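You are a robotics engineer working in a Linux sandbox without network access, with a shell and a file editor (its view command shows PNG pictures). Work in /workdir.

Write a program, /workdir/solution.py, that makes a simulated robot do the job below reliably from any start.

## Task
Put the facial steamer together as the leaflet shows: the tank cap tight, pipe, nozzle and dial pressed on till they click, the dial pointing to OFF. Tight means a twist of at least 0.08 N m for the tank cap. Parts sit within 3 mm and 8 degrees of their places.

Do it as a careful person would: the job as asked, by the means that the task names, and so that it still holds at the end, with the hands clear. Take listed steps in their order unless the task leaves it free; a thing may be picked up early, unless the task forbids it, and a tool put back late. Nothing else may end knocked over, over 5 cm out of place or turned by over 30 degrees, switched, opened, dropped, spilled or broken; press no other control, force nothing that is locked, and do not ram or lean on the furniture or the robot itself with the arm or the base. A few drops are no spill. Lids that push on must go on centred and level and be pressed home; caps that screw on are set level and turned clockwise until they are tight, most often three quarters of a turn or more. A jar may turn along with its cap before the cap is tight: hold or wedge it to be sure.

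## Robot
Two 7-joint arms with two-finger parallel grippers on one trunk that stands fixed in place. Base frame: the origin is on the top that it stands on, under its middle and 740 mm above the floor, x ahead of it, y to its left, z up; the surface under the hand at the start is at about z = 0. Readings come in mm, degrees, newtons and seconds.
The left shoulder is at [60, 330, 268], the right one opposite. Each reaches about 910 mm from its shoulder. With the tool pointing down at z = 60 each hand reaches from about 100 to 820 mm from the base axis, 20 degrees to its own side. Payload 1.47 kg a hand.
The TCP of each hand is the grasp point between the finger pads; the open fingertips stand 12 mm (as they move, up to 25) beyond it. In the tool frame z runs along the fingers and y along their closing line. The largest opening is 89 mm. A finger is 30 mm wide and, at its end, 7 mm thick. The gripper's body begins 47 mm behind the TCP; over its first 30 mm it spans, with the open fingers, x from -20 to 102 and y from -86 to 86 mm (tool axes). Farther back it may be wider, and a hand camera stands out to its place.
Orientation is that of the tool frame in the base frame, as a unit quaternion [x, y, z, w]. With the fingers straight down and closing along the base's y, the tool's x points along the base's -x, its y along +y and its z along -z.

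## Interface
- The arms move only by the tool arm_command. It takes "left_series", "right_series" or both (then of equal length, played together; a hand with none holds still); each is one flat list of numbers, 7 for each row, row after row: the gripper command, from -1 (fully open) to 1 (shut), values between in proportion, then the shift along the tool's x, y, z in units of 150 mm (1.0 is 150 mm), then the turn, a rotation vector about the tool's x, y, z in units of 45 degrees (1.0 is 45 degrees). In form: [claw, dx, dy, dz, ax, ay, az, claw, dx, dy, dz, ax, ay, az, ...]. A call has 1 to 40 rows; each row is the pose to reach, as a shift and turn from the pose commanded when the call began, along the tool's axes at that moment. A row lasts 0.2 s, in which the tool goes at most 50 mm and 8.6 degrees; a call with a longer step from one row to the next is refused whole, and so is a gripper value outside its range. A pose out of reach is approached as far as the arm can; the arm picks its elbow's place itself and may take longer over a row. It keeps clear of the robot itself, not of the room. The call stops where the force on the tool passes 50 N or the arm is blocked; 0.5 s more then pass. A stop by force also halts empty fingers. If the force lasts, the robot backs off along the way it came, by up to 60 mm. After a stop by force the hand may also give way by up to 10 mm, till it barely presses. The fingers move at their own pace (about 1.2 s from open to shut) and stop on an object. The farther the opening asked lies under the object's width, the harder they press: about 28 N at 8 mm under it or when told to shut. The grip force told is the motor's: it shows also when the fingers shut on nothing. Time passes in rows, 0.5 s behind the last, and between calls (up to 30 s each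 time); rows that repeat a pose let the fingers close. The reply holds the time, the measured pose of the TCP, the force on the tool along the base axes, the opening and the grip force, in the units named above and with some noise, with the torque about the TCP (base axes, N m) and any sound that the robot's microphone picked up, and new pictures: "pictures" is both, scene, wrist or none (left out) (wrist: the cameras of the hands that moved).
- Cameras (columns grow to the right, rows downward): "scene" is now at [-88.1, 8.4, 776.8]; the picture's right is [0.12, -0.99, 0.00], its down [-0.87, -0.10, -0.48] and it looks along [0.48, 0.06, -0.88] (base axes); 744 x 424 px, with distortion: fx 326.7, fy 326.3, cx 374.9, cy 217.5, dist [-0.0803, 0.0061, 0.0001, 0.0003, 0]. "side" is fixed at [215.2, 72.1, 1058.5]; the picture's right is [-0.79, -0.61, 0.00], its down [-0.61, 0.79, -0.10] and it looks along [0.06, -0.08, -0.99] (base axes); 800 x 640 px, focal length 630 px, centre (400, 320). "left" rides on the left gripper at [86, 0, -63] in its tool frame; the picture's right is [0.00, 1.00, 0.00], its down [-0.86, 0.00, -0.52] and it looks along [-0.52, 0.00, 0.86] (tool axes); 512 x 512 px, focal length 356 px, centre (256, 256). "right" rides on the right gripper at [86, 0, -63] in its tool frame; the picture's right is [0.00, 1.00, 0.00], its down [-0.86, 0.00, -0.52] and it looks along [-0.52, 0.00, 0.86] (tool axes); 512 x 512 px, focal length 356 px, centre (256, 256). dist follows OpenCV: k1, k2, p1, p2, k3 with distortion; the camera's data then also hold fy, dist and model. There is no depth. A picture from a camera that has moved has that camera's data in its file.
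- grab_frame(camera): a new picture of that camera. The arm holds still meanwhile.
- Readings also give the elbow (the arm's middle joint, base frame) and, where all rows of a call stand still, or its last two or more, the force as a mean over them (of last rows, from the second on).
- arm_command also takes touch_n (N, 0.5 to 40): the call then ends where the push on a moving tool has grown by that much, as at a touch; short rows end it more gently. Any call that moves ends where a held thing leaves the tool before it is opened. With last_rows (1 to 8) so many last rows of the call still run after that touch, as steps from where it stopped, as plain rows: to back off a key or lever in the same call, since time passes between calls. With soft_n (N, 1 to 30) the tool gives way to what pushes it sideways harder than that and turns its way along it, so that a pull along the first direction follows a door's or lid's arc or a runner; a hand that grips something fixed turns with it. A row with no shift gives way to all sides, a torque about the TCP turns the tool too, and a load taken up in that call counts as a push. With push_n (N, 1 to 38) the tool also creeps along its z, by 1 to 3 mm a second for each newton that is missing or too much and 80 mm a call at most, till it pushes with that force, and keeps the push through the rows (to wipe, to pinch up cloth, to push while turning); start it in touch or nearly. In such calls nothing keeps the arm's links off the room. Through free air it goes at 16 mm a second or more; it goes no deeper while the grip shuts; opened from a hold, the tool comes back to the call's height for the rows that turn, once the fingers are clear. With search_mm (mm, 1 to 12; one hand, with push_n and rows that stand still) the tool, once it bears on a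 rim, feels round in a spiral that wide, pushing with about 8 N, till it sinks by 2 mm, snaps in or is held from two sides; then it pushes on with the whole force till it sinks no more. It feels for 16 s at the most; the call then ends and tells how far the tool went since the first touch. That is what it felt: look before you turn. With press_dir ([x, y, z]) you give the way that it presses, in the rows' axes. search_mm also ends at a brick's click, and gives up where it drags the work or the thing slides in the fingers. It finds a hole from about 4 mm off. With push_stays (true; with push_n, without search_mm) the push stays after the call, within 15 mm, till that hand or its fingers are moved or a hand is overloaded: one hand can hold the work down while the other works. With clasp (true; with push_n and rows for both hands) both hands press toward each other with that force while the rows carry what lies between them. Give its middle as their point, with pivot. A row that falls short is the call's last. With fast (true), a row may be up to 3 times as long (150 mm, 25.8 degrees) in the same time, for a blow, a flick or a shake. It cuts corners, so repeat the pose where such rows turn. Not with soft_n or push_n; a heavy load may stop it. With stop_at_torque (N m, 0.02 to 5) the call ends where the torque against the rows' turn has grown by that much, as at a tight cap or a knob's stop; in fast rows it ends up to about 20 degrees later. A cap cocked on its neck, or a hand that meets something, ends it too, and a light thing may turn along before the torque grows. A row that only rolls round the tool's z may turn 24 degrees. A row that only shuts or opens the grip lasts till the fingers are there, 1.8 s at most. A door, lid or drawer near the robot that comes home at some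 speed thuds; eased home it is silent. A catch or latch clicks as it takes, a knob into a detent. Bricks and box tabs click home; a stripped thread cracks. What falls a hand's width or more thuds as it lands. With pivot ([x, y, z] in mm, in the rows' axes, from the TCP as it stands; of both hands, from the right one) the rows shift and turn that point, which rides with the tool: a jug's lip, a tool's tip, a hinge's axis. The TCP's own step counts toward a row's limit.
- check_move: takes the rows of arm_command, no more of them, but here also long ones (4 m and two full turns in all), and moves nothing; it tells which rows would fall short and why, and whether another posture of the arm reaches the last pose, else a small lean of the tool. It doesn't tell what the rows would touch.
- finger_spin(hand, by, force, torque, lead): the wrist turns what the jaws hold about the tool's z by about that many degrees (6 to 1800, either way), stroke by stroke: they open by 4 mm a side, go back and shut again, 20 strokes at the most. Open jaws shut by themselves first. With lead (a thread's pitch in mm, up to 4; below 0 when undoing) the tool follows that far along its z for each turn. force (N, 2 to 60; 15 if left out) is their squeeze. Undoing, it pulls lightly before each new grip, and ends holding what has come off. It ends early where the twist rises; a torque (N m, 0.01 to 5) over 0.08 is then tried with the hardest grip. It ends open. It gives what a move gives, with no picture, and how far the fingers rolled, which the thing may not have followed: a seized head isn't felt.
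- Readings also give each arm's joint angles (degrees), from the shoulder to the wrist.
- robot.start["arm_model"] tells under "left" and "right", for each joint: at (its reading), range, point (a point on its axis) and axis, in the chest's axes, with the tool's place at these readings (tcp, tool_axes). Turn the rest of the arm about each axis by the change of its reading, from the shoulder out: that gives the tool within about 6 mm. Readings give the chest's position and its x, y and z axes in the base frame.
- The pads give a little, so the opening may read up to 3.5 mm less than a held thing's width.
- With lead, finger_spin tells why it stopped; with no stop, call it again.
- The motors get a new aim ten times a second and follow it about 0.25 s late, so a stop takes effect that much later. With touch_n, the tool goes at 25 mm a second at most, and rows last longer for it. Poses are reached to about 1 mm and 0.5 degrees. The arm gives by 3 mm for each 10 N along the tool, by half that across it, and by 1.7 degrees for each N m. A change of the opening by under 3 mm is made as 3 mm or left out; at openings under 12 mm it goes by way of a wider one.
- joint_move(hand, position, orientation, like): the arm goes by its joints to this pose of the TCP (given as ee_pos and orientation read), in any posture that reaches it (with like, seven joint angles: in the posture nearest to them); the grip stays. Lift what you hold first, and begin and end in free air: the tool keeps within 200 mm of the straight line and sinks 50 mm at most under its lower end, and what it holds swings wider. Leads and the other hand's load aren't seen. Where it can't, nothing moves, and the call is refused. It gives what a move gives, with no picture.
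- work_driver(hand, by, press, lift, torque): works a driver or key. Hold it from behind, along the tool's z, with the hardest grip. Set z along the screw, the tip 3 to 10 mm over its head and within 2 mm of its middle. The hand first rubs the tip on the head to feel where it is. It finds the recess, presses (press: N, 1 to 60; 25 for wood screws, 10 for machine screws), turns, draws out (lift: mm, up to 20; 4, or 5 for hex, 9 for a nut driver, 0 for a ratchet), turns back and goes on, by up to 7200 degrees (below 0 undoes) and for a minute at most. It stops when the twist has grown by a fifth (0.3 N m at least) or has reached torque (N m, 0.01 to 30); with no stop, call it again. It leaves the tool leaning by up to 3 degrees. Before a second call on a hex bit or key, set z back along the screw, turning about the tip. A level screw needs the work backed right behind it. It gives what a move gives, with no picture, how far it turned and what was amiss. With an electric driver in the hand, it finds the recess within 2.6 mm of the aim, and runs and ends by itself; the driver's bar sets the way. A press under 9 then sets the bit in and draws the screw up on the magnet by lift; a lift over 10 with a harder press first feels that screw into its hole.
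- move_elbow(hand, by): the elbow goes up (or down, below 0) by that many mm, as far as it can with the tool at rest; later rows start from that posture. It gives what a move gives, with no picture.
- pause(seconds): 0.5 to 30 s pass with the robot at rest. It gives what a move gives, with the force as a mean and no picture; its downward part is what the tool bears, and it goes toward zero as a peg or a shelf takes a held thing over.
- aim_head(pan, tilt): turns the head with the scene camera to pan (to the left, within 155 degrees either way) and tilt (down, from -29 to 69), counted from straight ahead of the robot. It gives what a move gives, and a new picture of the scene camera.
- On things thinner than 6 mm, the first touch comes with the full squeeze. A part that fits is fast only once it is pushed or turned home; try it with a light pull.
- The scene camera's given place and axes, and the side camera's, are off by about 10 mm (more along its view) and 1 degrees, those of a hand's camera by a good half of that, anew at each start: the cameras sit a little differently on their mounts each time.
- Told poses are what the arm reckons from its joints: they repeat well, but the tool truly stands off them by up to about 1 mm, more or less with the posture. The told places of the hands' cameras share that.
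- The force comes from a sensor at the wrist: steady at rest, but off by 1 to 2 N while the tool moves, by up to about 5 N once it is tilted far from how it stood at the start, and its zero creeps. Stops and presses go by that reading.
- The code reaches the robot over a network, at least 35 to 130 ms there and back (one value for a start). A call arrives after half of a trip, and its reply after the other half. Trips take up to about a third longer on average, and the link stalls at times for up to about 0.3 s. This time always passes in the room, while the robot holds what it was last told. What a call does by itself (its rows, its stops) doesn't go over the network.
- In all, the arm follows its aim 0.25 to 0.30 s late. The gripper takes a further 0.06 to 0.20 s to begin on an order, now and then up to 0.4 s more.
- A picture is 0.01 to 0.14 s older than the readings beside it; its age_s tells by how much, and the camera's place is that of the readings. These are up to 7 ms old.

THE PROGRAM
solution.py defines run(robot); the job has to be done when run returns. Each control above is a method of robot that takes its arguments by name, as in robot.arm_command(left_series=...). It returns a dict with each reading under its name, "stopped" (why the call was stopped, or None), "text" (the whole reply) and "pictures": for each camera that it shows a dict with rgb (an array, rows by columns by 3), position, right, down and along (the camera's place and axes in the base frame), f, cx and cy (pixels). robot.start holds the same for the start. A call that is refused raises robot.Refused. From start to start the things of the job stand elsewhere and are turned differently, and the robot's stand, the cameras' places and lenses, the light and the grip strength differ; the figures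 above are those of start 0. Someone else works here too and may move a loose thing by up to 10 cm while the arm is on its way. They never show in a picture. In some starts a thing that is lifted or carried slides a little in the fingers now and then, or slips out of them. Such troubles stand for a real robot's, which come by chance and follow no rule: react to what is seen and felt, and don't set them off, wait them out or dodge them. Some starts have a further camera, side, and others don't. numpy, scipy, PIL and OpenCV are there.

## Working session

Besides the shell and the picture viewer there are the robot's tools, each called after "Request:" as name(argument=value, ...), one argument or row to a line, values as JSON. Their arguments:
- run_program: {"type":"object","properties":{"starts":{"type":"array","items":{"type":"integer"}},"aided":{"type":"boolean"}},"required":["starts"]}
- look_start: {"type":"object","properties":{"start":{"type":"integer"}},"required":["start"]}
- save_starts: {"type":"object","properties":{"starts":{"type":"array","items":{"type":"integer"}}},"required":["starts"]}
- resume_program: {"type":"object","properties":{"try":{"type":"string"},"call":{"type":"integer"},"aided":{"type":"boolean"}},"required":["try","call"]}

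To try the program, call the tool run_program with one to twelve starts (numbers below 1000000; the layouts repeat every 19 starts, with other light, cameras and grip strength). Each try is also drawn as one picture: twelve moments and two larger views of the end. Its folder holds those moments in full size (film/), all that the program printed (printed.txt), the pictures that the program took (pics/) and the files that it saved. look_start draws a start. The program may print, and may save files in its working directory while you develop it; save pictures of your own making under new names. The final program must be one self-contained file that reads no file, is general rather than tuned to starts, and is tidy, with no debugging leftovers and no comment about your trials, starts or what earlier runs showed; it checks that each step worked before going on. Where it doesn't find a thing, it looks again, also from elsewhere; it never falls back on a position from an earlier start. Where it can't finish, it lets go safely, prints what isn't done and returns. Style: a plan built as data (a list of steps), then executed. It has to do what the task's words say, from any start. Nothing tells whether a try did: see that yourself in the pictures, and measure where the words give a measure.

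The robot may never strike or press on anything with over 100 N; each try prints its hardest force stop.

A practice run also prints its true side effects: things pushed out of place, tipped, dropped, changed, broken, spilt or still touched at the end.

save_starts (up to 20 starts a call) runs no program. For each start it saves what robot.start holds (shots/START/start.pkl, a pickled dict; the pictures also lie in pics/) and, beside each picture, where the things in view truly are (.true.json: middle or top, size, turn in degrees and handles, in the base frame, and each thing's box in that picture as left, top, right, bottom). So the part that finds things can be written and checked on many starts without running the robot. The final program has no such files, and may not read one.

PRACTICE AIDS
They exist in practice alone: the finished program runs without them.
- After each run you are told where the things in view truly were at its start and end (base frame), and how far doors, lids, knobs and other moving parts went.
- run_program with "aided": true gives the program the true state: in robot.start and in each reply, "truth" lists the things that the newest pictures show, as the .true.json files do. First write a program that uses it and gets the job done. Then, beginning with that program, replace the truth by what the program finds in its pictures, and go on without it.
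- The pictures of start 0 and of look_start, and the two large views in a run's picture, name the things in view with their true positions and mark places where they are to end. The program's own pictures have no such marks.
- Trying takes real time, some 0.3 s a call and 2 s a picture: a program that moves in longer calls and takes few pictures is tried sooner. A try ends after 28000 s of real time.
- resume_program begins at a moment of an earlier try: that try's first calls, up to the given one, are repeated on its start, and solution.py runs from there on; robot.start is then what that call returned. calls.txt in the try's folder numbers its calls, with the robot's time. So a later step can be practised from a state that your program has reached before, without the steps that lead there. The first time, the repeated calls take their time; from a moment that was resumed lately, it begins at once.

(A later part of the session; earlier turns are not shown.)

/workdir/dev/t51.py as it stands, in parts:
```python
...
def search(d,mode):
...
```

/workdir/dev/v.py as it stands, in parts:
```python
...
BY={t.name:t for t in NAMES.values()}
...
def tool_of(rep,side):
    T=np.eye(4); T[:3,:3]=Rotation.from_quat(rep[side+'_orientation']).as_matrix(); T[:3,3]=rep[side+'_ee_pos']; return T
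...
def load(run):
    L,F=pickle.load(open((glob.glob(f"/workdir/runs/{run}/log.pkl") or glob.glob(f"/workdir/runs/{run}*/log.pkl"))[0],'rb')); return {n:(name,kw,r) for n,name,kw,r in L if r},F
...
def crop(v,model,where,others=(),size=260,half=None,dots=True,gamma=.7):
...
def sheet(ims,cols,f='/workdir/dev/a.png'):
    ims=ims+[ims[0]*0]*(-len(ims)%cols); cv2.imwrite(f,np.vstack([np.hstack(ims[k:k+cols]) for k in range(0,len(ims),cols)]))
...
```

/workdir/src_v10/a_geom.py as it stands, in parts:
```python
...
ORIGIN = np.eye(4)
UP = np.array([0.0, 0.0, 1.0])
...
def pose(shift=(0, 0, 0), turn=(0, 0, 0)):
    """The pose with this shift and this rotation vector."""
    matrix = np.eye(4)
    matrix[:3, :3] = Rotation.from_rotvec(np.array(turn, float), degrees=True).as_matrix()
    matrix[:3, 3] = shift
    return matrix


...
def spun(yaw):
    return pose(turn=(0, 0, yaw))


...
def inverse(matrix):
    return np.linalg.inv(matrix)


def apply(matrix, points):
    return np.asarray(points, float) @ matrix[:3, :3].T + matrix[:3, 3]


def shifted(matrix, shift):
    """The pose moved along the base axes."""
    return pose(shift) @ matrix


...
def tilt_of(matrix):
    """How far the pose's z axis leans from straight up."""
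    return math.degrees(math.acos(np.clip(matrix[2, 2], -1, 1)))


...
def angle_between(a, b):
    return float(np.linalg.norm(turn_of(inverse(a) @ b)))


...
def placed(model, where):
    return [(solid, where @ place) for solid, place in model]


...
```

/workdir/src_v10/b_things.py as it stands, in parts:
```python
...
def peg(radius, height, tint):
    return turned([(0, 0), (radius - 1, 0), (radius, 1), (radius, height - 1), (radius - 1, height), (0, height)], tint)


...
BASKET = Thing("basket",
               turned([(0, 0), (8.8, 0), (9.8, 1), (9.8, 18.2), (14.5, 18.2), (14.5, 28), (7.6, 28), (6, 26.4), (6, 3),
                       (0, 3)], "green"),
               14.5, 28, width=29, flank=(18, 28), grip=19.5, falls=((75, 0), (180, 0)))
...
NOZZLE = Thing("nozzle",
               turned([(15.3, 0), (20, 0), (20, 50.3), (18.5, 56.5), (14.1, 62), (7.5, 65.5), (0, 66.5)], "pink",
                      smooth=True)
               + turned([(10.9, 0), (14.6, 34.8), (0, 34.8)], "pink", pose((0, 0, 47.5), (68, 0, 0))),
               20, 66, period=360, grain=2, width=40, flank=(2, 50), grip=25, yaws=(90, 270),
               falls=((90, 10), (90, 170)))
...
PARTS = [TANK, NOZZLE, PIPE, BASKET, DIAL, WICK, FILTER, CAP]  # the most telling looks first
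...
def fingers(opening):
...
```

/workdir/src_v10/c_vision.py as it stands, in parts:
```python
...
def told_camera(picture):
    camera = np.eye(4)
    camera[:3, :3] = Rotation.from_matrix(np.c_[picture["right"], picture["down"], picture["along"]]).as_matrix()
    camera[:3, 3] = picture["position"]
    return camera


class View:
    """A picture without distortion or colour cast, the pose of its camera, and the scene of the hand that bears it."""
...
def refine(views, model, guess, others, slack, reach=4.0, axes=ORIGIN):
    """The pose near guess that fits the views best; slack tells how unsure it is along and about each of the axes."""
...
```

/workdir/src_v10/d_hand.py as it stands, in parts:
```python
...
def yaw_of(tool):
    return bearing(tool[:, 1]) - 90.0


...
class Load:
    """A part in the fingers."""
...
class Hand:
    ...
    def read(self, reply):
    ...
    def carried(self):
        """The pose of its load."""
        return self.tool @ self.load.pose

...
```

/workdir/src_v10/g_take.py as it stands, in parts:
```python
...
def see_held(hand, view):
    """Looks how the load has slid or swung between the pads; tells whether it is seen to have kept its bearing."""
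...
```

View /workdir/dev/a.png

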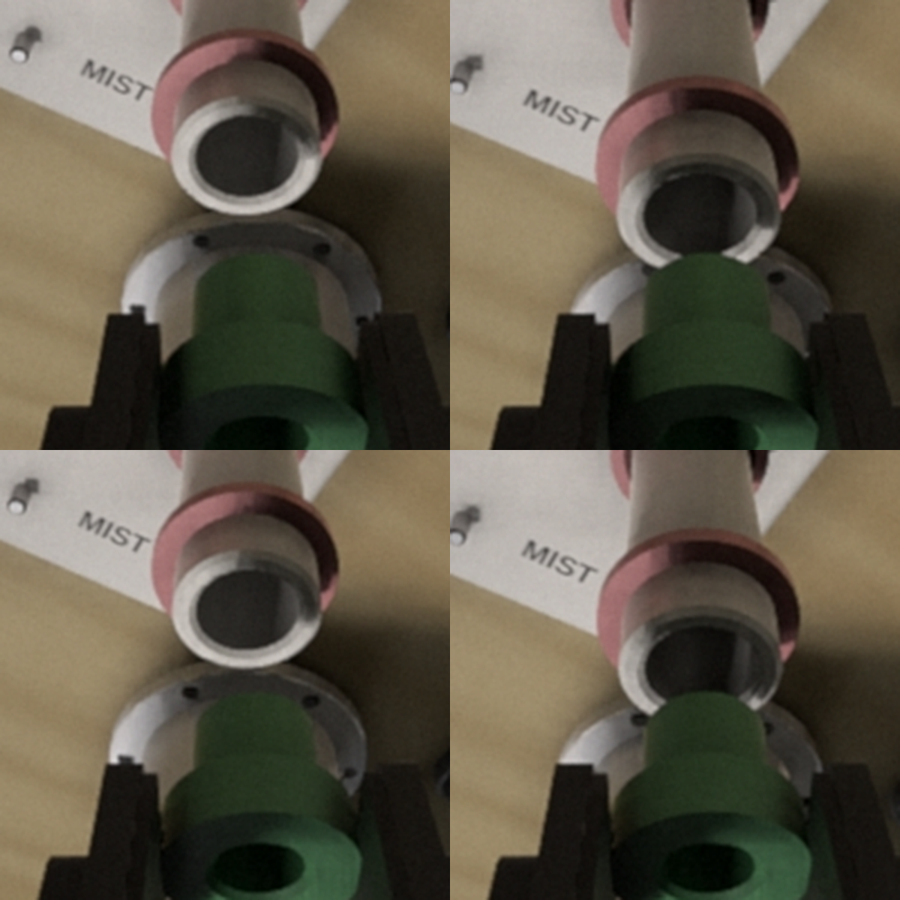

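```bash
cd /workdir && cat dev/v.py; cat dev/t50.py; echo ------; cat dev/t51.py; cat dev/ed.py; timeout 500 python dev/slides.py 025 2>&1 | tail -60
```

```text
import sys, pickle, time, json, glob
for f in sorted(glob.glob('/workdir/src/[a-%s]_*.py'%globals().get('UPTO','z'))): exec(open(f).read())
np.set_printoptions(precision=1, suppress=True, linewidth=200)
NAMES={'steamer leaflet':LEAFLET,'steamer body':BODY,'charcoal filter':FILTER,'water tank':TANK,'tank cap':CAP,'steam pipe':PIPE,'aroma basket':BASKET,'aroma wick':WICK,'swivel nozzle':NOZZLE,'dial knob':DIAL,'left steamer tray':TRAY,'right steamer tray':TRAY}
BY={t.name:t for t in NAMES.values()}
def true_pose(t):
    p=upright(t['centre'][0],t['centre'][1],t['foot_top_z'][0],t['yaw'])
    if 'nozzle' in t['name']: p=p@pose((0,9,0))
    return p
def rgb_of(view): return np.clip(view.colours@np.linalg.inv(CHANNELS.T),0,255)
def tool_of(rep,side):
    T=np.eye(4); T[:3,:3]=Rotation.from_quat(rep[side+'_orientation']).as_matrix(); T[:3,3]=rep[side+'_ee_pos']; return T
def own(rep,side): return placed(fingers(rep[side+'_width']),tool_of(rep,side))
def load(run):
    L,F=pickle.load(open((glob.glob(f"/workdir/runs/{run}/log.pkl") or glob.glob(f"/workdir/runs/{run}*/log.pkl"))[0],'rb')); return {n:(name,kw,r) for n,name,kw,r in L if r},F
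def pic_of(rep):
    p=dict(next(iter(rep['pictures'].values()))); p['rgb']=cv2.imdecode(p['rgb'],1); return p
def view_of(L,n,cam,white=1.0):
    rep=L[n][2]; side=next(iter(rep['pictures'])); return View(pic_of(rep),cam,white,own(rep,side) if side!='scene' else ())
def crop(v,model,where,others=(),size=260,half=None,dots=True,gamma=.7):
    u=v.project(apply(where,skin_of(model,5))); c=(u.min(0)+u.max(0))/2; half=half or (u.max(0)-u.min(0)).max()*.62
    S=size/2/half; M=np.array([[-S,0,size/2+S*c[0]],[0,-S,size/2+S*c[1]]])
    im=cv2.warpAffine(np.clip(255*(rgb_of(v)[:,:,::-1]/255)**gamma,0,255).astype(np.uint8),M,(size,size),flags=cv2.INTER_CUBIC)
    if dots:
        m=Match(v,model,where,others)
        for q,h,r in zip(v.project(apply(where,m.shape.points))@M[:,:2].T+M[:,2],m.hits,m.shape.rim):
            cv2.circle(im,tuple(int(x) for x in np.round(q)),1,((0,255,0) if r else (255,255,0)) if h>.5 else ((0,0,255) if r else (255,0,255)),-1)
    return im
def sheet(ims,cols,f='/workdir/dev/a.png'):
    ims=ims+[ims[0]*0]*(-len(ims)%cols); cv2.imwrite(f,np.vstack([np.hstack(ims[k:k+cols]) for k in range(0,len(ims),cols)]))
def label(im,t): cv2.putText(im,t,(3,12),0,.42,(0,0,0),3); cv2.putText(im,t,(3,12),0,.42,(0,255,255),1); return im
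def dataset(): return pickle.load(open('/workdir/dev/set.pkl','rb'))
def view_d(d):
    p=dict(d['pic']); p['rgb']=cv2.imdecode(p['rgb'],1); return View(p,d['cam'],d['white'],placed(fingers(d['width']),d['tool']))
TN={t.name:k for k,t in NAMES.items()}
# builds the set of held views
UPTO='f'
exec(open('/workdir/dev/v.py').read())
import os
D=[]
for d in sorted(glob.glob('/workdir/runs/0[2-9]*_start*')):
    if not os.path.exists(d+'/log.pkl'): continue
    try: L,F=load(os.path.basename(d))
    except Exception as e: continue
    for f in F:
        if len(f)>11 and f[2]==['held'] and f[10] and f[0] in L and L[f[0]][2].get('pictures'):
            rep=L[f[0]][2]; side=next(iter(rep['pictures']))
            D.append(dict(run=os.path.basename(d),n=f[0],part=f[1],cam=f[3][0],before=f[4],after=f[7],truth=f[10],white=f[11],pic=rep['pictures'][side],tool=tool_of(rep,side),width=rep[side+'_width']))
pickle.dump(D,open('/workdir/dev/held.pkl','wb')); print(len(D))
for d in D:
    p=BY[d['part']]; t=d['truth']
    tl=t['tilt']; tb=tilt_of(d['before'])
    if p.reversible: tl,tb=min(tl,180-tl),min(tb,180-tb)
    e=apply(d['before'],p.middle)-t['centre']
    if abs(tl-tb)>5 or abs(e[2])>(9 if p is NOZZLE else 4): print(d['run'],d['n'],d['part'],'tilt %.0f was %.0f now %.0f'%(t['tilt'],tilt_of(d['before']),tilt_of(d['after'])),e,apply(d['after'],p.middle)-t['centre'])
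------
UPTO='f'
exec(open('/workdir/dev/v.py').read())
D=pickle.load(open('/workdir/dev/held.pkl','rb'))
def vw(d):
    p=dict(d['pic']); p['rgb']=cv2.imdecode(p['rgb'],1); part=BY[d['part']]
    return View(p,d['cam'],d['white'],placed(fingers(d['width']),d['tool'])+placed(part.model,d['before']))
def search(d,mode):
    part,where,tool,view=BY[d['part']],d['before'],d['tool'],vw(d)
    level=spun(yaw_of(tool))
    fit=lambda g: refine([view],part.model,g,[],(2,.5,2,0,4,0),5,level)
    pads=tool@pose((0,0,fingertip(d['width'])-6))
    slid=[raised(where,-s) for s in np.arange(0,part.height-part.grip,.75)]
    t0=time.time()
    if mode=='old':
        g=[pads@tipped(s)@inverse(pads)@x for x in slid[::3] for s in range(-60,61,10)]
        g=ranked([(-Match(view,part.model,x,reach=6).clearness(),x) for x in g],5)
    elif mode=='off':
        g=[pads@pose((a,0,0),(0,s,0))@inverse(pads)@x for x in slid[::5] for s in range(-60,61,10) for a in (-10,-5,0,5,10)]
        g=ranked([(-Match(view,part.model,x,reach=5).clearness(),x) for x in g],8)
    elif mode=='scan':
        mid=apply(where,part.middle)
        rests=[pose(turn=level[:3,1]*s)@pose(-mid)@where for s in range(-60,61,6)]
        spots=apply(shifted(level,mid),[(x,0,z) for x in np.arange(-25,25.1,1.5) for z in np.arange(part.grip-part.height,8,1.5)])
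        g=scan(view,part,rests,spots,1.5,5)
    S=sorted(map(fit,g),key=lambda s:-s.evidence)
    return ' '.join('%.2f/e%.0f t%.0f %s'%(s.support,s.evidence,tilt_of(s.pose),(apply(s.pose,part.middle)-d['truth']['centre']).round()) for s in S[:3])+' %.1fs'%(time.time()-t0)
if __name__=='__main__':
  for d in D:
    if (d['run'],d['n']) in (('052_start208',373),('052_start208',376),('031_start3',838),('045_start89',133),('040_start48',414)):
        print(d['run'],d['n'],d['part'],d['truth']['tilt'])
        for m in ('old','off','scan'): print('   ',m,search(d,m))
def sub(f,a,b):
    f='/workdir/src/'+next(n for n in __import__('os').listdir('/workdir/src') if n.startswith(f)) if len(f)==1 else f
    s=open(f).read(); assert s.count(a)==1,(f,s.count(a),a); open(f,'w').write(s.replace(a,b))
/045_start88 223 cap lean 1 shift [ 0.2 -0.   0.3] tilt 6->1 dyaw 0 z 162->161
/045_start89 302 cap lean 0 shift [-0.2 -0.4  0.1] tilt 8->2 dyaw -1 z 162->161
/045_start94 276 cap lean 0 shift [ 0.1 -0.4  0.1] tilt 6->2 dyaw 0 z 163->161
047_start101 204 cap lean 0 shift [-0.6 -0.1  0.3] tilt 7->1 dyaw -0 z 161->160
049_start116 204 cap lean 0 shift [0.4 0.1 0.1] tilt 7->1 dyaw -0 z 162->161
049_start117 249 cap lean 0 shift [-0.1 -1.1 -0.1] tilt 5->1 dyaw -0 z 160->159
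049_start120 205 cap lean 0 shift [ 0.3 -0.1  0.7] tilt 7->1 dyaw 0 z 162->161
049_start121 208 cap lean 0 shift [-0.4 -0.3  0.4] tilt 6->1 dyaw -0 z 160->160
049_start131 208 cap lean 0 shift [-0.6  0.4 -0.2] tilt 7->0 dyaw 1 z 162->160
049_start139 201 cap lean 0 shift [0.8 0.4 0.4] tilt 7->2 dyaw 0 z 161->160
052_start200 250 cap lean 1 shift [ 0.5 -0.1  0.3] tilt 6->2 dyaw -1 z 162->160
052_start207 224 cap lean 0 shift [ 0.3  0.4 -0. ] tilt 8->1 dyaw 0 z 162->160
052_start208 240 cap lean 0 shift [0.9 0.1 0.6] tilt 7->1 dyaw -0 z 162->160
052_start208 369 nozzle lean 0 shift [-3.3 -0.5 23.2] tilt 0->34 dyaw -2 z 68->248
057_start202 191 tank lean 18 shift [-0.8  0.7 -0.5] tilt 107->89 dyaw 12 z 210->209
057_start202 229 tank lean 48 shift [-0.9 -0.2 -0.8] tilt 90->12 dyaw 33 z 198->198
057_start202 230 tank lean 60 shift [ 0.3 -0.4  0. ] tilt 12->0 dyaw 1 z 198->197
058_start208 393 nozzle lean 34 shift [-0.6  0.   0.6] tilt 34->1 dyaw 0 z 268->269
059_start212 144 cap lean 0 shift [1.2 2.5 0. ] tilt 0->1 dyaw 0 z 206->206
059_start212 212 cap lean 0 shift [ 0.4 -0.2  0.1] tilt 6->1 dyaw -0 z 161->160
059_start213 108 tank lean 0 shift [-0.1  0.7  5.1] tilt 0->0 dyaw 2 z 202->201
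059_start213 208 cap lean 0 shift [-0.1 -0.2  0.5] tilt 6->1 dyaw 1 z 161->160
059_start214 226 cap lean 0 shift [-0.   0.5 -0.1] tilt 7->1 dyaw 0 z 162->160
059_start218 229 cap lean 1 shift [ 0.3 -0.4  0.5] tilt 5->1 dyaw -1 z 162->160
059_start219 261 cap lean 1 shift [ 0.3  0.  -0.3] tilt 8->1 dyaw 0 z 162->160
059_start220 251 cap lean 1 shift [-0.1  0.7  0.3] tilt 8->1 dyaw -1 z 162->161
059_start221 267 cap lean 0 shift [ 0.9 -0.2  0.2] tilt 7->2 dyaw -0 z 162->161
059_start222 232 cap lean 0 shift [-0.3  0.1  0.6] tilt 7->2 dyaw -0 z 162->161
059_start227 260 cap lean 0 shift [ 0.  -0.2 -0.1] tilt 7->2 dyaw -1 z 162->160
059_start229 206 cap lean 1 shift [-0.3 -0.6  0.2] tilt 7->1 dyaw 0 z 163->161
060_start230 378 cap lean 0 shift [-0.8  0.1 -0.3] tilt 5->1 dyaw 0 z 162->161
060_start230 440 pipe lean 56 shift [-0.1  0.6 -0. ] tilt 86->1 dyaw -34 z 254->253
060_start230 628 basket lean 25 shift [-1.   0.3 -0.8] tilt 76->15 dyaw 32 z 214->214
060_start230 629 basket lean 40 shift [ 0.4 -0.9  0.3] tilt 15->1 dyaw 1 z 214->214
060_start230 790 wick lean 60 shift [1.  0.5 0.1] tilt 90->179 dyaw -12 z 224->224
060_start233 277 basket lean 30 shift [ 0.2  0.7 -0.3] tilt 180->90 dyaw -71 z 216->216
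060_start233 355 basket lean 40 shift [-0.2  0.1 -0.5] tilt 76->21 dyaw -30 z 209->210
060_start233 357 basket lean 59 shift [ 0.3 -0.5  0.2] tilt 21->2 dyaw -1 z 210->209
060_start233 515 wick lean 29 shift [ 0.3  0.1 -0.4] tilt 90->30 dyaw -78 z 224->223
060_start233 516 wick lean 59 shift [0.6 0.2 0.5] tilt 30->1 dyaw -1 z 223->223
060_start239 229 filter lean 29 shift [-0.1 -0.1  0.5] tilt 90->149 dyaw -27 z 165->165
060_start239 230 filter lean 58 shift [-0.1  0.4 -0.4] tilt 149->177 dyaw -3 z 165->165
060_start239 374 tank lean 36 shift [ 0.1 -0.2 -0. ] tilt 90->24 dyaw 52 z 184->184
060_start239 375 tank lean 59 shift [ 0.2 -1.   0.6] tilt 24->1 dyaw 3 z 184->185
060_start239 484 cap lean 60 shift [ 0.7 -0.2  0.2] tilt 180->90 dyaw 86 z 212->211
060_start239 527 cap lean 38 shift [-0.3  0.1 -0.8] tilt 90->178 dyaw 79 z 213->212
060_start239 567 cap lean 60 shift [-0.1 -0.1  0.1] tilt 180->90 dyaw -37 z 212->211
060_start239 611 cap lean 60 shift [ 0.2  0.4 -0.5] tilt 90->0 dyaw -38 z 213->214
064_start233 197 filter lean 22 shift [-0.2  0.5  0.3] tilt 90->32 dyaw 46 z 166->166
064_start233 198 filter lean 53 shift [ 0.9 -0.4  0.4] tilt 32->0 dyaw 5 z 166->166
065_start237 270 filter lean 10 shift [ 0.6 -0.6 -0.5] tilt 90->130 dyaw 44 z 166->165
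065_start237 271 filter lean 50 shift [0.7 1.2 1. ] tilt 130->170 dyaw 12 z 165->165
065_start237 272 filter lean 60 shift [ 0.  -0.1 -0.7] tilt 170->180 dyaw 0 z 165->166
065_start237 423 tank lean 36 shift [ 0.4 -0.   0.5] tilt 90->24 dyaw -78 z 198->198
065_start237 424 tank lean 59 shift [ 0.8  0.3 -0.2] tilt 24->1 dyaw -1 z 198->198
065_start237 552 cap lean 1 shift [ 0.2 -0.3  0.2] tilt 7->1 dyaw -1 z 162->160
067_start237 366 filter lean 11 shift [ 0.1 -0.  -0.2] tilt 107->89 dyaw 69 z 168->168
067_start237 406 filter lean 23 shift [ 0.3  0.6 -0.2] tilt 90->37 dyaw 77 z 165->166
067_start237 407 filter lean 60 shift [ 0.1 -0.3  0.9] tilt 37->0 dyaw 3 z 166->166
070_start317 238 cap lean 1 shift [0.3 0.3 0.5] tilt 6->1 dyaw 0 z 162->160
```

```bash
cd /workdir && nproc && free -g | head -2 && timeout 560 python dev/t50.py 2>&1 | tail -40
```

```text
2
               total        used        free      shared  buff/cache   available
Mem:               3           0           0           0           3           3
1394
031_start12 93 tank tilt 1 was 0 now 0 [ 0.3 -0.6 12.2] [ 0.3 -0.6 12.2]
031_start3 838 nozzle tilt 6 was 0 now 0 [ 6.5 -0.3 -5. ] [ 6.5 -0.3 -5. ]
034_start17 109 tank tilt 0 was 0 now 0 [-0.3  0.2  6.7] [-0.3  0.2  6.7]
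039_start56 181 tank tilt 0 was 0 now 0 [ 0.5 -1.2  9.5] [ 0.5 -1.2  0.5]
040_start48 414 basket tilt 91 was 75 now 75 [ 0.  -0.5 -1.9] [ 0.  -0.5 -1.9]
045_start85 324 basket tilt 0 was 0 now 0 [-0.3 -0.5 -6. ] [-0.3 -0.5 -6. ]
045_start85 327 basket tilt 0 was 0 now 0 [ 0.  -0.1 -5.9] [ 0.  -0.1 -5.9]
045_start89 133 filter tilt 0 was 0 now 48 [ 0.2  0.6 -5. ] [-8.2 -7.1  1.5]
045_start89 136 filter tilt 0 was 48 now 3 [-8.2 -6.7  0.9] [-3.7 -2.6 -5.8]
052_start208 373 nozzle tilt 34 was 0 now 0 [11.2 -2.  19.6] [11.2 -2.  -1.4]
052_start208 376 nozzle tilt 34 was 0 now 0 [11.7 -2.3 -1.4] [11.7 -2.3 -1.4]
058_start208 375 nozzle tilt 34 was 0 now 34 [11.9 -1.9 19.9] [ 9.4 -1.5  0.9]
059_start213 109 tank tilt 0 was 0 now 0 [0.1 0.3 4.8] [ 0.1  0.3 -0.5]
059_start219 164 tank tilt 2 was 0 now 0 [-0.5  0.4 16.2] [-0.5  0.4  1.8]
```

```bash
cd /workdir && cat > dev/t60.py <<'EOF'
# foot heights (truth) at the moment of press_home, and the number of feels in insert
import re,glob,collections
S=collections.defaultdict(list)
for f in sorted(glob.glob('/workdir/runs/0[3-7]*_start*/printed.txt')):
    L=open(f).read().split('\n'); part=None; feels=0; zs=[]
    for i,l in enumerate(L):
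        m=re.match(r'== step \d+\.\d+ (\w+) (\w+)',l)
        if m:
            if m[1]!='set_on' and part and zs:
                t=re.search(r'\[([\d.-]+), ([\d.-]+)\]\s*$',L[i+1]) if 'truth' in L[i+1] else None
                S[part].append((f.split('/')[-2],feels,t and float(t[1])))
            part=m[2] if m[1]=='set_on' else None; feels=0; zs=[]
        elif part and 'insert>feel' in l: feels+=1; zs.append(1)
for p,v in S.items():
    print(p,len(v),'feels',sorted(collections.Counter(x[1] for x in v).items()),'foot',sorted(collections.Counter(x[2] for x in v if x[2] is not None).items()))
EOF
python dev/t60.py
```

```text
filter 96 feels [(1, 96)] foot [(45.0, 94), (46.0, 1), (50.0, 1)]
tank 91 feels [(1, 91)] foot [(45.0, 91)]
cap 89 feels [(1, 89)] foot [(134.0, 88), (135.0, 1)]
pipe 91 feels [(1, 91)] foot [(46.0, 91)]
basket 89 feels [(1, 89)] foot [(127.0, 89)]
wick 89 feels [(1, 89)] foot [(130.0, 89)]
nozzle 97 feels [(1, 96), (14, 1)] foot [(-6.0, 1), (134.0, 1), (135.0, 19), (136.0, 51), (137.0, 15), (138.0, 2), (139.0, 5), (140.0, 3)]
dial 88 feels [(1, 54), (2, 21), (3, 2), (4, 2), (5, 1), (6, 1), (7, 7)] foot [(45.0, 2), (46.0, 86)]
```

```bash
cd /workdir && cat > dev/t61.py <<'EOF'
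# subset of held views, plus the real upward slides
UPTO='g'
exec(open('/workdir/dev/v.py').read())
import collections,random
D=pickle.load(open('/workdir/dev/held.pkl','rb'))
random.seed(1); random.shuffle(D); out=[]; cnt=collections.Counter()
for d in D:
    p=BY[d['part']]; t=d['truth']
    mid=apply(d['before'],p.middle) if p is not NOZZLE else apply(d['before'],(0,-9,37))
    e=mid-t['centre']; d['e']=e
    d['odd']=(d['run'],d['n']) in {('031_start12',93),('031_start3',838),('034_start17',109),('039_start56',181),('040_start48',414),('045_start85',324),('045_start85',327),('045_start89',133),('052_start208',373),('059_start213',109),('059_start219',164)}
    d['up']=t['tilt']<3 and tilt_of(d['before'])<3
    if d['odd'] or cnt[p.name,d['up']]<45: cnt[p.name,d['up']]+=1; out.append(d)
# the failed try
L,F=load('070_start317'); f=[f for f in F if f[2]==['held'] and f[1]=='basket']
for g,n in zip(f,(371,373)):
    rep=L[g[0]][2]; told=told_camera(next(iter(rep['pictures'].values()))); tool=tool_of(rep,'right')
    j=json.load(open(f'/workdir/runs/069_start317/pics/{n}_right.json')); M=told_camera(j)@inverse(told)
    j['rgb']=cv2.imencode('.png',cv2.imread(f'/workdir/runs/069_start317/pics/{n}_right.png')[:,:,::-1])[1]
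    before=M@g[4]
    out.append(dict(run='069_start317',n=n,part='basket',cam=M@g[3][0],before=before,truth=dict(centre=apply(before,BASKET.middle)+(2.2,1.2,6.2),tilt=0),white=g[11],pic=j,tool=M@tool,width=28.1,odd=True,up=True,e=-np.array([2.2,1.2,6.2])))
print(cnt); pickle.dump(out,open('/workdir/dev/held2.pkl','wb')); print(len(out))
EOF
python dev/t61.py
cat > dev/t62.py <<'EOF'
UPTO='g'
exec(open('/workdir/dev/v.py').read())
import collections
D=pickle.load(open('/workdir/dev/held2.pkl','rb'))
R=collections.defaultdict(list)
for d in D:
    part=BY[d['part']]; p=dict(d['pic']); p['rgb']=cv2.imdecode(p['rgb'],1)
    view=View(p,d['cam'],d['white'],placed(fingers(d['width']),d['tool']))
    level=spun(yaw_of(d['tool']))
    s=refine([view],part.model,d['before'],[],(2,.5,2,0,4,0),5,level)
    m=level[:3,:3].T@(apply(s.pose,UP*part.grip)-apply(d['before'],UP*part.grip))
    if d['odd']: print(d['run'],d['n'],part.name,'%.2f'%s.support,m,'true',level[:3,:3].T@-d['e'])
    else: R[part.name,d['up']].append((s.support,*m,angle_between(s.pose,d['before'])))
for k,v in sorted(R.items()):
    v=np.array(v); print(k,len(v),'support min %.2f med %.2f'%(v[:,0].min(),np.median(v[:,0])),'x',np.percentile(v[:,1],(0,50,100)),'z',np.percentile(v[:,3],(0,50,100)),'ang %.1f'%v[:,4].max())
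EOF
python dev/t62.py
```

```text
Counter({('tank', True): 49, ('filter', True): 46, ('basket', True): 45, ('pipe', True): 45, ('wick', True): 45, ('filter', False): 45, ('cap', True): 45, ('nozzle', True): 45, ('dial', True): 45, ('nozzle', False): 15, ('dial', False): 9, ('tank', False): 8, ('basket', False): 7, ('wick', False): 6, ('cap', False): 4, ('pipe', False): 3})
464
045_start85 324 basket 0.29 [-0.9  0.1 -0.4] true [-0.5 -0.3  6. ]
045_start85 327 basket 0.28 [-0.7  0.  -0.4] true [-0.  -0.1  5.9]
031_start3 838 nozzle 0.75 [-3.1  0.   1.7] true [-2.5 -0.2  1. ]
039_start56 181 tank 0.51 [ 0.6  0.1 -3.8] true [-0.6 -1.2 -9.5]
034_start17 109 tank 0.47 [ 1.1 -0.1 -3.3] true [-0.4 -0.1 -6.7]
059_start213 109 tank 0.55 [ 0.1 -0.1 -2. ] true [-0.1  0.3 -4.8]
052_start208 373 nozzle 0.18 [ 1.3  0.2 -1. ] true [  2.4   0.3 -23.6]
045_start89 133 filter 0.49 [ 3.  -0.1 -1.2] true [0.6 0.2 5. ]
059_start219 164 tank 0.29 [ 1.7  0.6 -0.3] true [ -0.2   0.6 -16.2]
031_start12 93 tank 0.30 [ 1.   0.1 -0.4] true [ -0.2  -0.6 -12.2]
040_start48 414 basket 0.25 [ 2.1 -0.4 -1.4] true [0.5 0.  1.9]
069_start317 371 basket 0.58 [1.4 0.4 1.3] true [-2.5  0.3  6.2]
069_start317 373 basket 0.53 [1.4 0.3 1.1] true [-2.5  0.3  6.2]
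('basket', False) 6 support min 0.63 med 0.78 x [-0.2  0.2  0.9] z [-1.  -0.3  1.4] ang 2.1
('basket', True) 43 support min 0.76 med 0.89 x [-0.5  0.   1.2] z [-1.1 -0.   0.6] ang 0.7
('cap', False) 4 support min 0.69 med 0.87 x [-0.5  0.5  0.5] z [-4.2 -0.2  0.1] ang 1.6
('cap', True) 45 support min 0.79 med 0.87 x [-0.7 -0.1  0.7] z [-0.5  0.1  1.4] ang 0.5
('dial', False) 9 support min 0.58 med 0.72 x [-2.7  0.4  1.6] z [-1.8 -0.7  1.5] ang 4.8
('dial', True) 45 support min 0.60 med 0.78 x [-1.4  0.5  2.9] z [-1.6 -0.3  1.1] ang 2.4
('filter', False) 45 support min 0.59 med 0.84 x [-0.3  1.3  5.3] z [-2.4 -1.4  0.4] ang 4.8
('filter', True) 45 support min 0.73 med 0.87 x [1.1 3.4 4.5] z [-4.6 -3.  -1.1] ang 3.9
('nozzle', False) 13 support min 0.19 med 0.67 x [-2.1  0.1  1.1] z [-1.9  0.1  2.5] ang 15.9
('nozzle', True) 45 support min 0.52 med 0.64 x [-0.3  0.2  1. ] z [-1.1 -0.4  0.2] ang 1.6
('pipe', False) 3 support min 0.73 med 0.77 x [-0.7 -0.1 -0.1] z [-0.9 -0.6 -0.1] ang 2.2
('pipe', True) 45 support min 0.72 med 0.83 x [-0.3  0.3  0.9] z [-1.  -0.3  0.2] ang 0.6
('tank', False) 8 support min 0.77 med 0.88 x [-0.4  0.7  1.4] z [-0.9 -0.3  1. ] ang 2.2
('tank', True) 44 support min 0.53 med 0.68 x [-0.5  0.2  0.8] z [-0.9  0.1  1.1] ang 0.8
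('wick', False) 6 support min 0.63 med 0.77 x [-2.1 -0.5  0.7] z [-0.2  0.3  0.8] ang 0.6
('wick', True) 45 support min 0.73 med 0.89 x [-1.7 -0.5  1.7] z [-2.   0.5  1.9] ang 2.3
```

```bash
cd /workdir && cat > dev/t63.py <<'EOF'
UPTO='g'
exec(open('/workdir/dev/v.py').read())
import collections,types
from multiprocessing import Pool
D=pickle.load(open('/workdir/dev/held2.pkl','rb'))
def run(job):
    i,(dx,dz)=job; d=D[i]
    part=BY[d['part']]; p=dict(d['pic']); p['rgb']=cv2.imdecode(p['rgb'],1)
    view=View(p,d['cam'],d['white'],placed(fingers(d['width']),d['tool']))
    level=spun(yaw_of(d['tool']))[:3,:3]
    believed=shifted(d['before'],-level@(dx,0,dz))
    h=types.SimpleNamespace(tool=d['tool'],width=d['width'],load=Load(part,inverse(d['tool'])@believed,d['width'],ORIGIN))
    h.carried=lambda: h.tool@h.load.pose
    ok=see_held(h,view)
    e=level.T@(apply(h.carried(),UP*part.grip)-apply(d['before'],UP*part.grip)+(d['e'] if d['odd'] else 0))
    return ok,e,angle_between(h.carried(),d['before'])
if __name__=='__main__':
  with Pool(2) as P:
    odd=[i for i,d in enumerate(D) if d['odd']]
    for i,(ok,e,a) in zip(odd,P.map(run,[(i,(0,0)) for i in odd])): print(D[i]['run'],D[i]['n'],D[i]['part'],ok,'err',e,'turned %.0f'%a)
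    plain=[i for i,d in enumerate(D) if not d['odd']]
    for i,(ok,e,a) in zip(plain,P.map(run,[(i,(0,0)) for i in plain])):
        if not ok or np.linalg.norm(e)>.5: print('  unperturbed',D[i]['run'],D[i]['n'],D[i]['part'],D[i]['up'],ok,e,'turned %.0f'%a)
    for name in [p.name for p in PARTS]:
        ids=[i for i in plain if D[i]['part']==name and D[i]['up']][:int(sys.argv[1])]
        for s in eval(sys.argv[2]):
            r=P.map(run,[(i,s) for i in ids]); good=[x for x in r if x[0]]
            print(name,s,'refused',len(r)-len(good),'zerr',np.sort([x[1][2] for x in good]).round(0).astype(int).tolist(),'swung',sum(x[2]>7 for x in r))
EOF
export OMP_NUM_THREADS=1 OPENBLAS_NUM_THREADS=1; time python dev/t63.py 10 "[(0,6),(-2.5,6),(0,4)]"
```

```text
045_start85 324 basket True err [ 0.5  0.3 -6. ] turned 0
045_start85 327 basket True err [ 0.   0.1 -5.9] turned 0
031_start3 838 nozzle True err [ 2.5  0.2 -1. ] turned 0
039_start56 181 tank True err [0.6 1.2 0.5] turned 0
034_start17 109 tank True err [ 0.4  0.1 -0.1] turned 0
059_start213 109 tank True err [ 0.1 -0.3 -0.4] turned 0
052_start208 373 nozzle False err [-4.5 -0.3  6.5] turned 34
045_start89 133 filter True err [-0.6 -0.2 -5. ] turned 0
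059_start219 164 tank True err [ 0.2 -0.6  1.8] turned 0
031_start12 93 tank True err [ 0.2  0.6 -0.6] turned 0
040_start48 414 basket True err [-0.5 -0.  -1.9] turned 0
069_start317 371 basket True err [ 2.5 -0.3 -6.2] turned 0
069_start317 373 basket True err [ 2.5 -0.3 -6.2] turned 0
  unperturbed 058_start208 375 nozzle False False [ -2.    0.1 -17.6] turned 34
  unperturbed 045_start89 136 filter False False [-1.6  0.  -6. ] turned 53
  unperturbed 052_start208 376 nozzle False False [-2.1 -0.1  3.7] turned 34
tank (0, 6) refused 2 zerr [-26, -6, -6, -6, -6, -6, -6, -6] swung 1
tank (-2.5, 6) refused 0 zerr [-6, -6, -6, -6, -6, -6, -6, -6, -6, -6] swung 0
tank (0, 4) refused 0 zerr [-4, -4, -4, -4, -4, -4, -4, -4, -4, -4] swung 0
nozzle (0, 6) refused 0 zerr [-6, -6, -6, -6, -6, -6, -6, -6, -6, -6] swung 0
nozzle (-2.5, 6) refused 0 zerr [-6, -6, -6, -6, -6, -6, -6, -6, -6, -6] swung 0
nozzle (0, 4) refused 0 zerr [-4, -4, -4, -4, -4, -4, -4, -4, -4, -4] swung 0
pipe (0, 6) refused 0 zerr [-6, -6, -6, -6, -6, -6, -6, -6, -6, -6] swung 0
pipe (-2.5, 6) refused 0 zerr [-6, -6, -6, -6, -6, -6, -6, -6, -6, -6] swung 0
pipe (0, 4) refused 0 zerr [-4, -4, -4, -4, -4, -4, -4, -4, -4, -4] swung 0
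basket (0, 6) refused 0 zerr [-6, -6, -6, -6, -6, -6, -6, -6, -6, -6] swung 0
basket (-2.5, 6) refused 0 zerr [-6, -6, -6, -6, -6, -6, -6, -6, -6, -6] swung 0
basket (0, 4) refused 0 zerr [-4, -4, -4, -4, -4, -4, -4, -4, -4, -4] swung 0
dial (0, 6) refused 1 zerr [-6, -6, -6, -6, -6, -6, -6, -6, -6] swung 2
dial (-2.5, 6) refused 1 zerr [-6, -6, -6, -6, -6, -6, -6, -6, -6] swung 1
dial (0, 4) refused 0 zerr [-4, -4, -4, -4, -4, -4, -4, -4, -4, -4] swung 1
wick (0, 6) refused 1 zerr [-6, -6, -6, -6, -6, -6, -6, -6, -6] swung 1
wick (-2.5, 6) refused 0 zerr [-6, -6, -6, -6, -6, -6, -6, -6, -6, -6] swung 0
wick (0, 4) refused 0 zerr [-4, -4, -4, -4, -4, -4, -4, -4, -4, -4] swung 0
filter (0, 6) refused 2 zerr [-6, -6, -6, -6, -6, -6, -6, -6] swung 2
filter (-2.5, 6) refused 0 zerr [-6, -6, -6, -6, -6, -6, -6, -6, -6, -6] swung 0
filter (0, 4) refused 0 zerr [-4, -4, -4, -4, -4, -4, -4, -4, -4, -4] swung 0
cap (0, 6) refused 0 zerr [-6, -6, -6, -6, -6, -6, -6, -6, -6, -6] swung 0
cap (-2.5, 6) refused 0 zerr [-6, -6, -6, -6, -6, -6, -6, -6, -6, -6] swung 0
cap (0, 4) refused 0 zerr [-4, -4, -4, -4, -4, -4, -4, -4, -4, -4] swung 0
real	4m25.221s
user	7m24.919s
sys	0m0.465s
```

```bash
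cd /workdir && export OMP_NUM_THREADS=1 OPENBLAS_NUM_THREADS=1; cat > dev/t64.py <<'EOF'
UPTO='g'
exec(open('/workdir/dev/v.py').read())
D=pickle.load(open('/workdir/dev/held2.pkl','rb'))
F=[d for d in D if d['part']=='filter' and not d['odd']]
print(F[0]['truth'],[round(d['width'],1) for d in F[:12]])
ims=[]
for r,h,z0 in ((8,30,0),(7.8,30,0),(7.7,30,0),(7.6,30,0),(7.5,30,0),(7.7,29.6,.2)):
  model=placed(peg(r,h,'dark'),pose((0,0,z0)))
  for up in (True,False):
    v=[]
    for d in [d for d in F if d['up']==up][:24]:
        p=dict(d['pic']); p['rgb']=cv2.imdecode(p['rgb'],1)
        view=View(p,d['cam'],d['white'],placed(fingers(d['width']),d['tool'])); level=spun(yaw_of(d['tool']))
        s=refine([view],model,d['before'],[],(2,.5,2,0,4,0),5,level)
        v.append((s.support,*(level[:3,:3].T@(apply(s.pose,UP*19.5)-apply(d['before'],UP*19.5)))))
        if r==8 and len(v)<5: ims.append(crop(view,model,d['before']))
    v=np.array(v); print(r,h,up,'support %.2f'%np.median(v[:,0]),'x',np.percentile(v[:,1],(0,50,100)),'z',np.percentile(v[:,3],(0,50,100)))
sheet(ims,4)
EOF
python dev/t64.py
```

```text
{'name': 'charcoal filter', 'centre': [251.0, 15.0, 26.0], 'size': [16.0, 16.0, 30.0], 'yaw': 56.0, 'tilt': 90, 'foot_top_z': [17.0, 35.0]} [30.8, 15.9, 16.0, 16.0, 16.1, 16.0, 16.0, 15.8, 15.6, 15.6, 15.5, 15.6]
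8 30 True support 0.87 x [1.1 3.1 4.5] z [-4.6 -3.  -1.1]
8 30 False support 0.85 x [-0.   1.3  5.3] z [-2.3 -1.5  0.4]
7.8 30 True support 0.87 x [-0.4  1.6  2.6] z [-2.9 -1.6  0.3]
7.8 30 False support 0.80 x [-1.1  0.3  2.9] z [-2.3 -0.4  1.2]
7.7 30 True support 0.88 x [-0.8  0.6  1.6] z [-2.2 -0.7  0.8]
7.7 30 False support 0.80 x [-2.2 -0.   1.8] z [-1.6  0.3  1.6]
7.6 30 True support 0.88 x [-1.9 -0.3  0.5] z [-1.3  0.3  1.9]
7.6 30 False support 0.75 x [-3.5 -0.6  1.1] z [-0.8  0.7  2. ]
7.5 30 True support 0.88 x [-3.1 -1.3 -0.4] z [-0.3  1.2  2.9]
7.5 30 False support 0.74 x [-4.8 -1.4  3. ] z [-0.9  1.4  2.4]
7.7 29.6 True support 0.88 x [-1.   0.8  1.5] z [-2.6 -0.5  1.2]
7.7 29.6 False support 0.80 x [-2.4 -0.3  1.4] z [-1.3  0.7  2.2]
```

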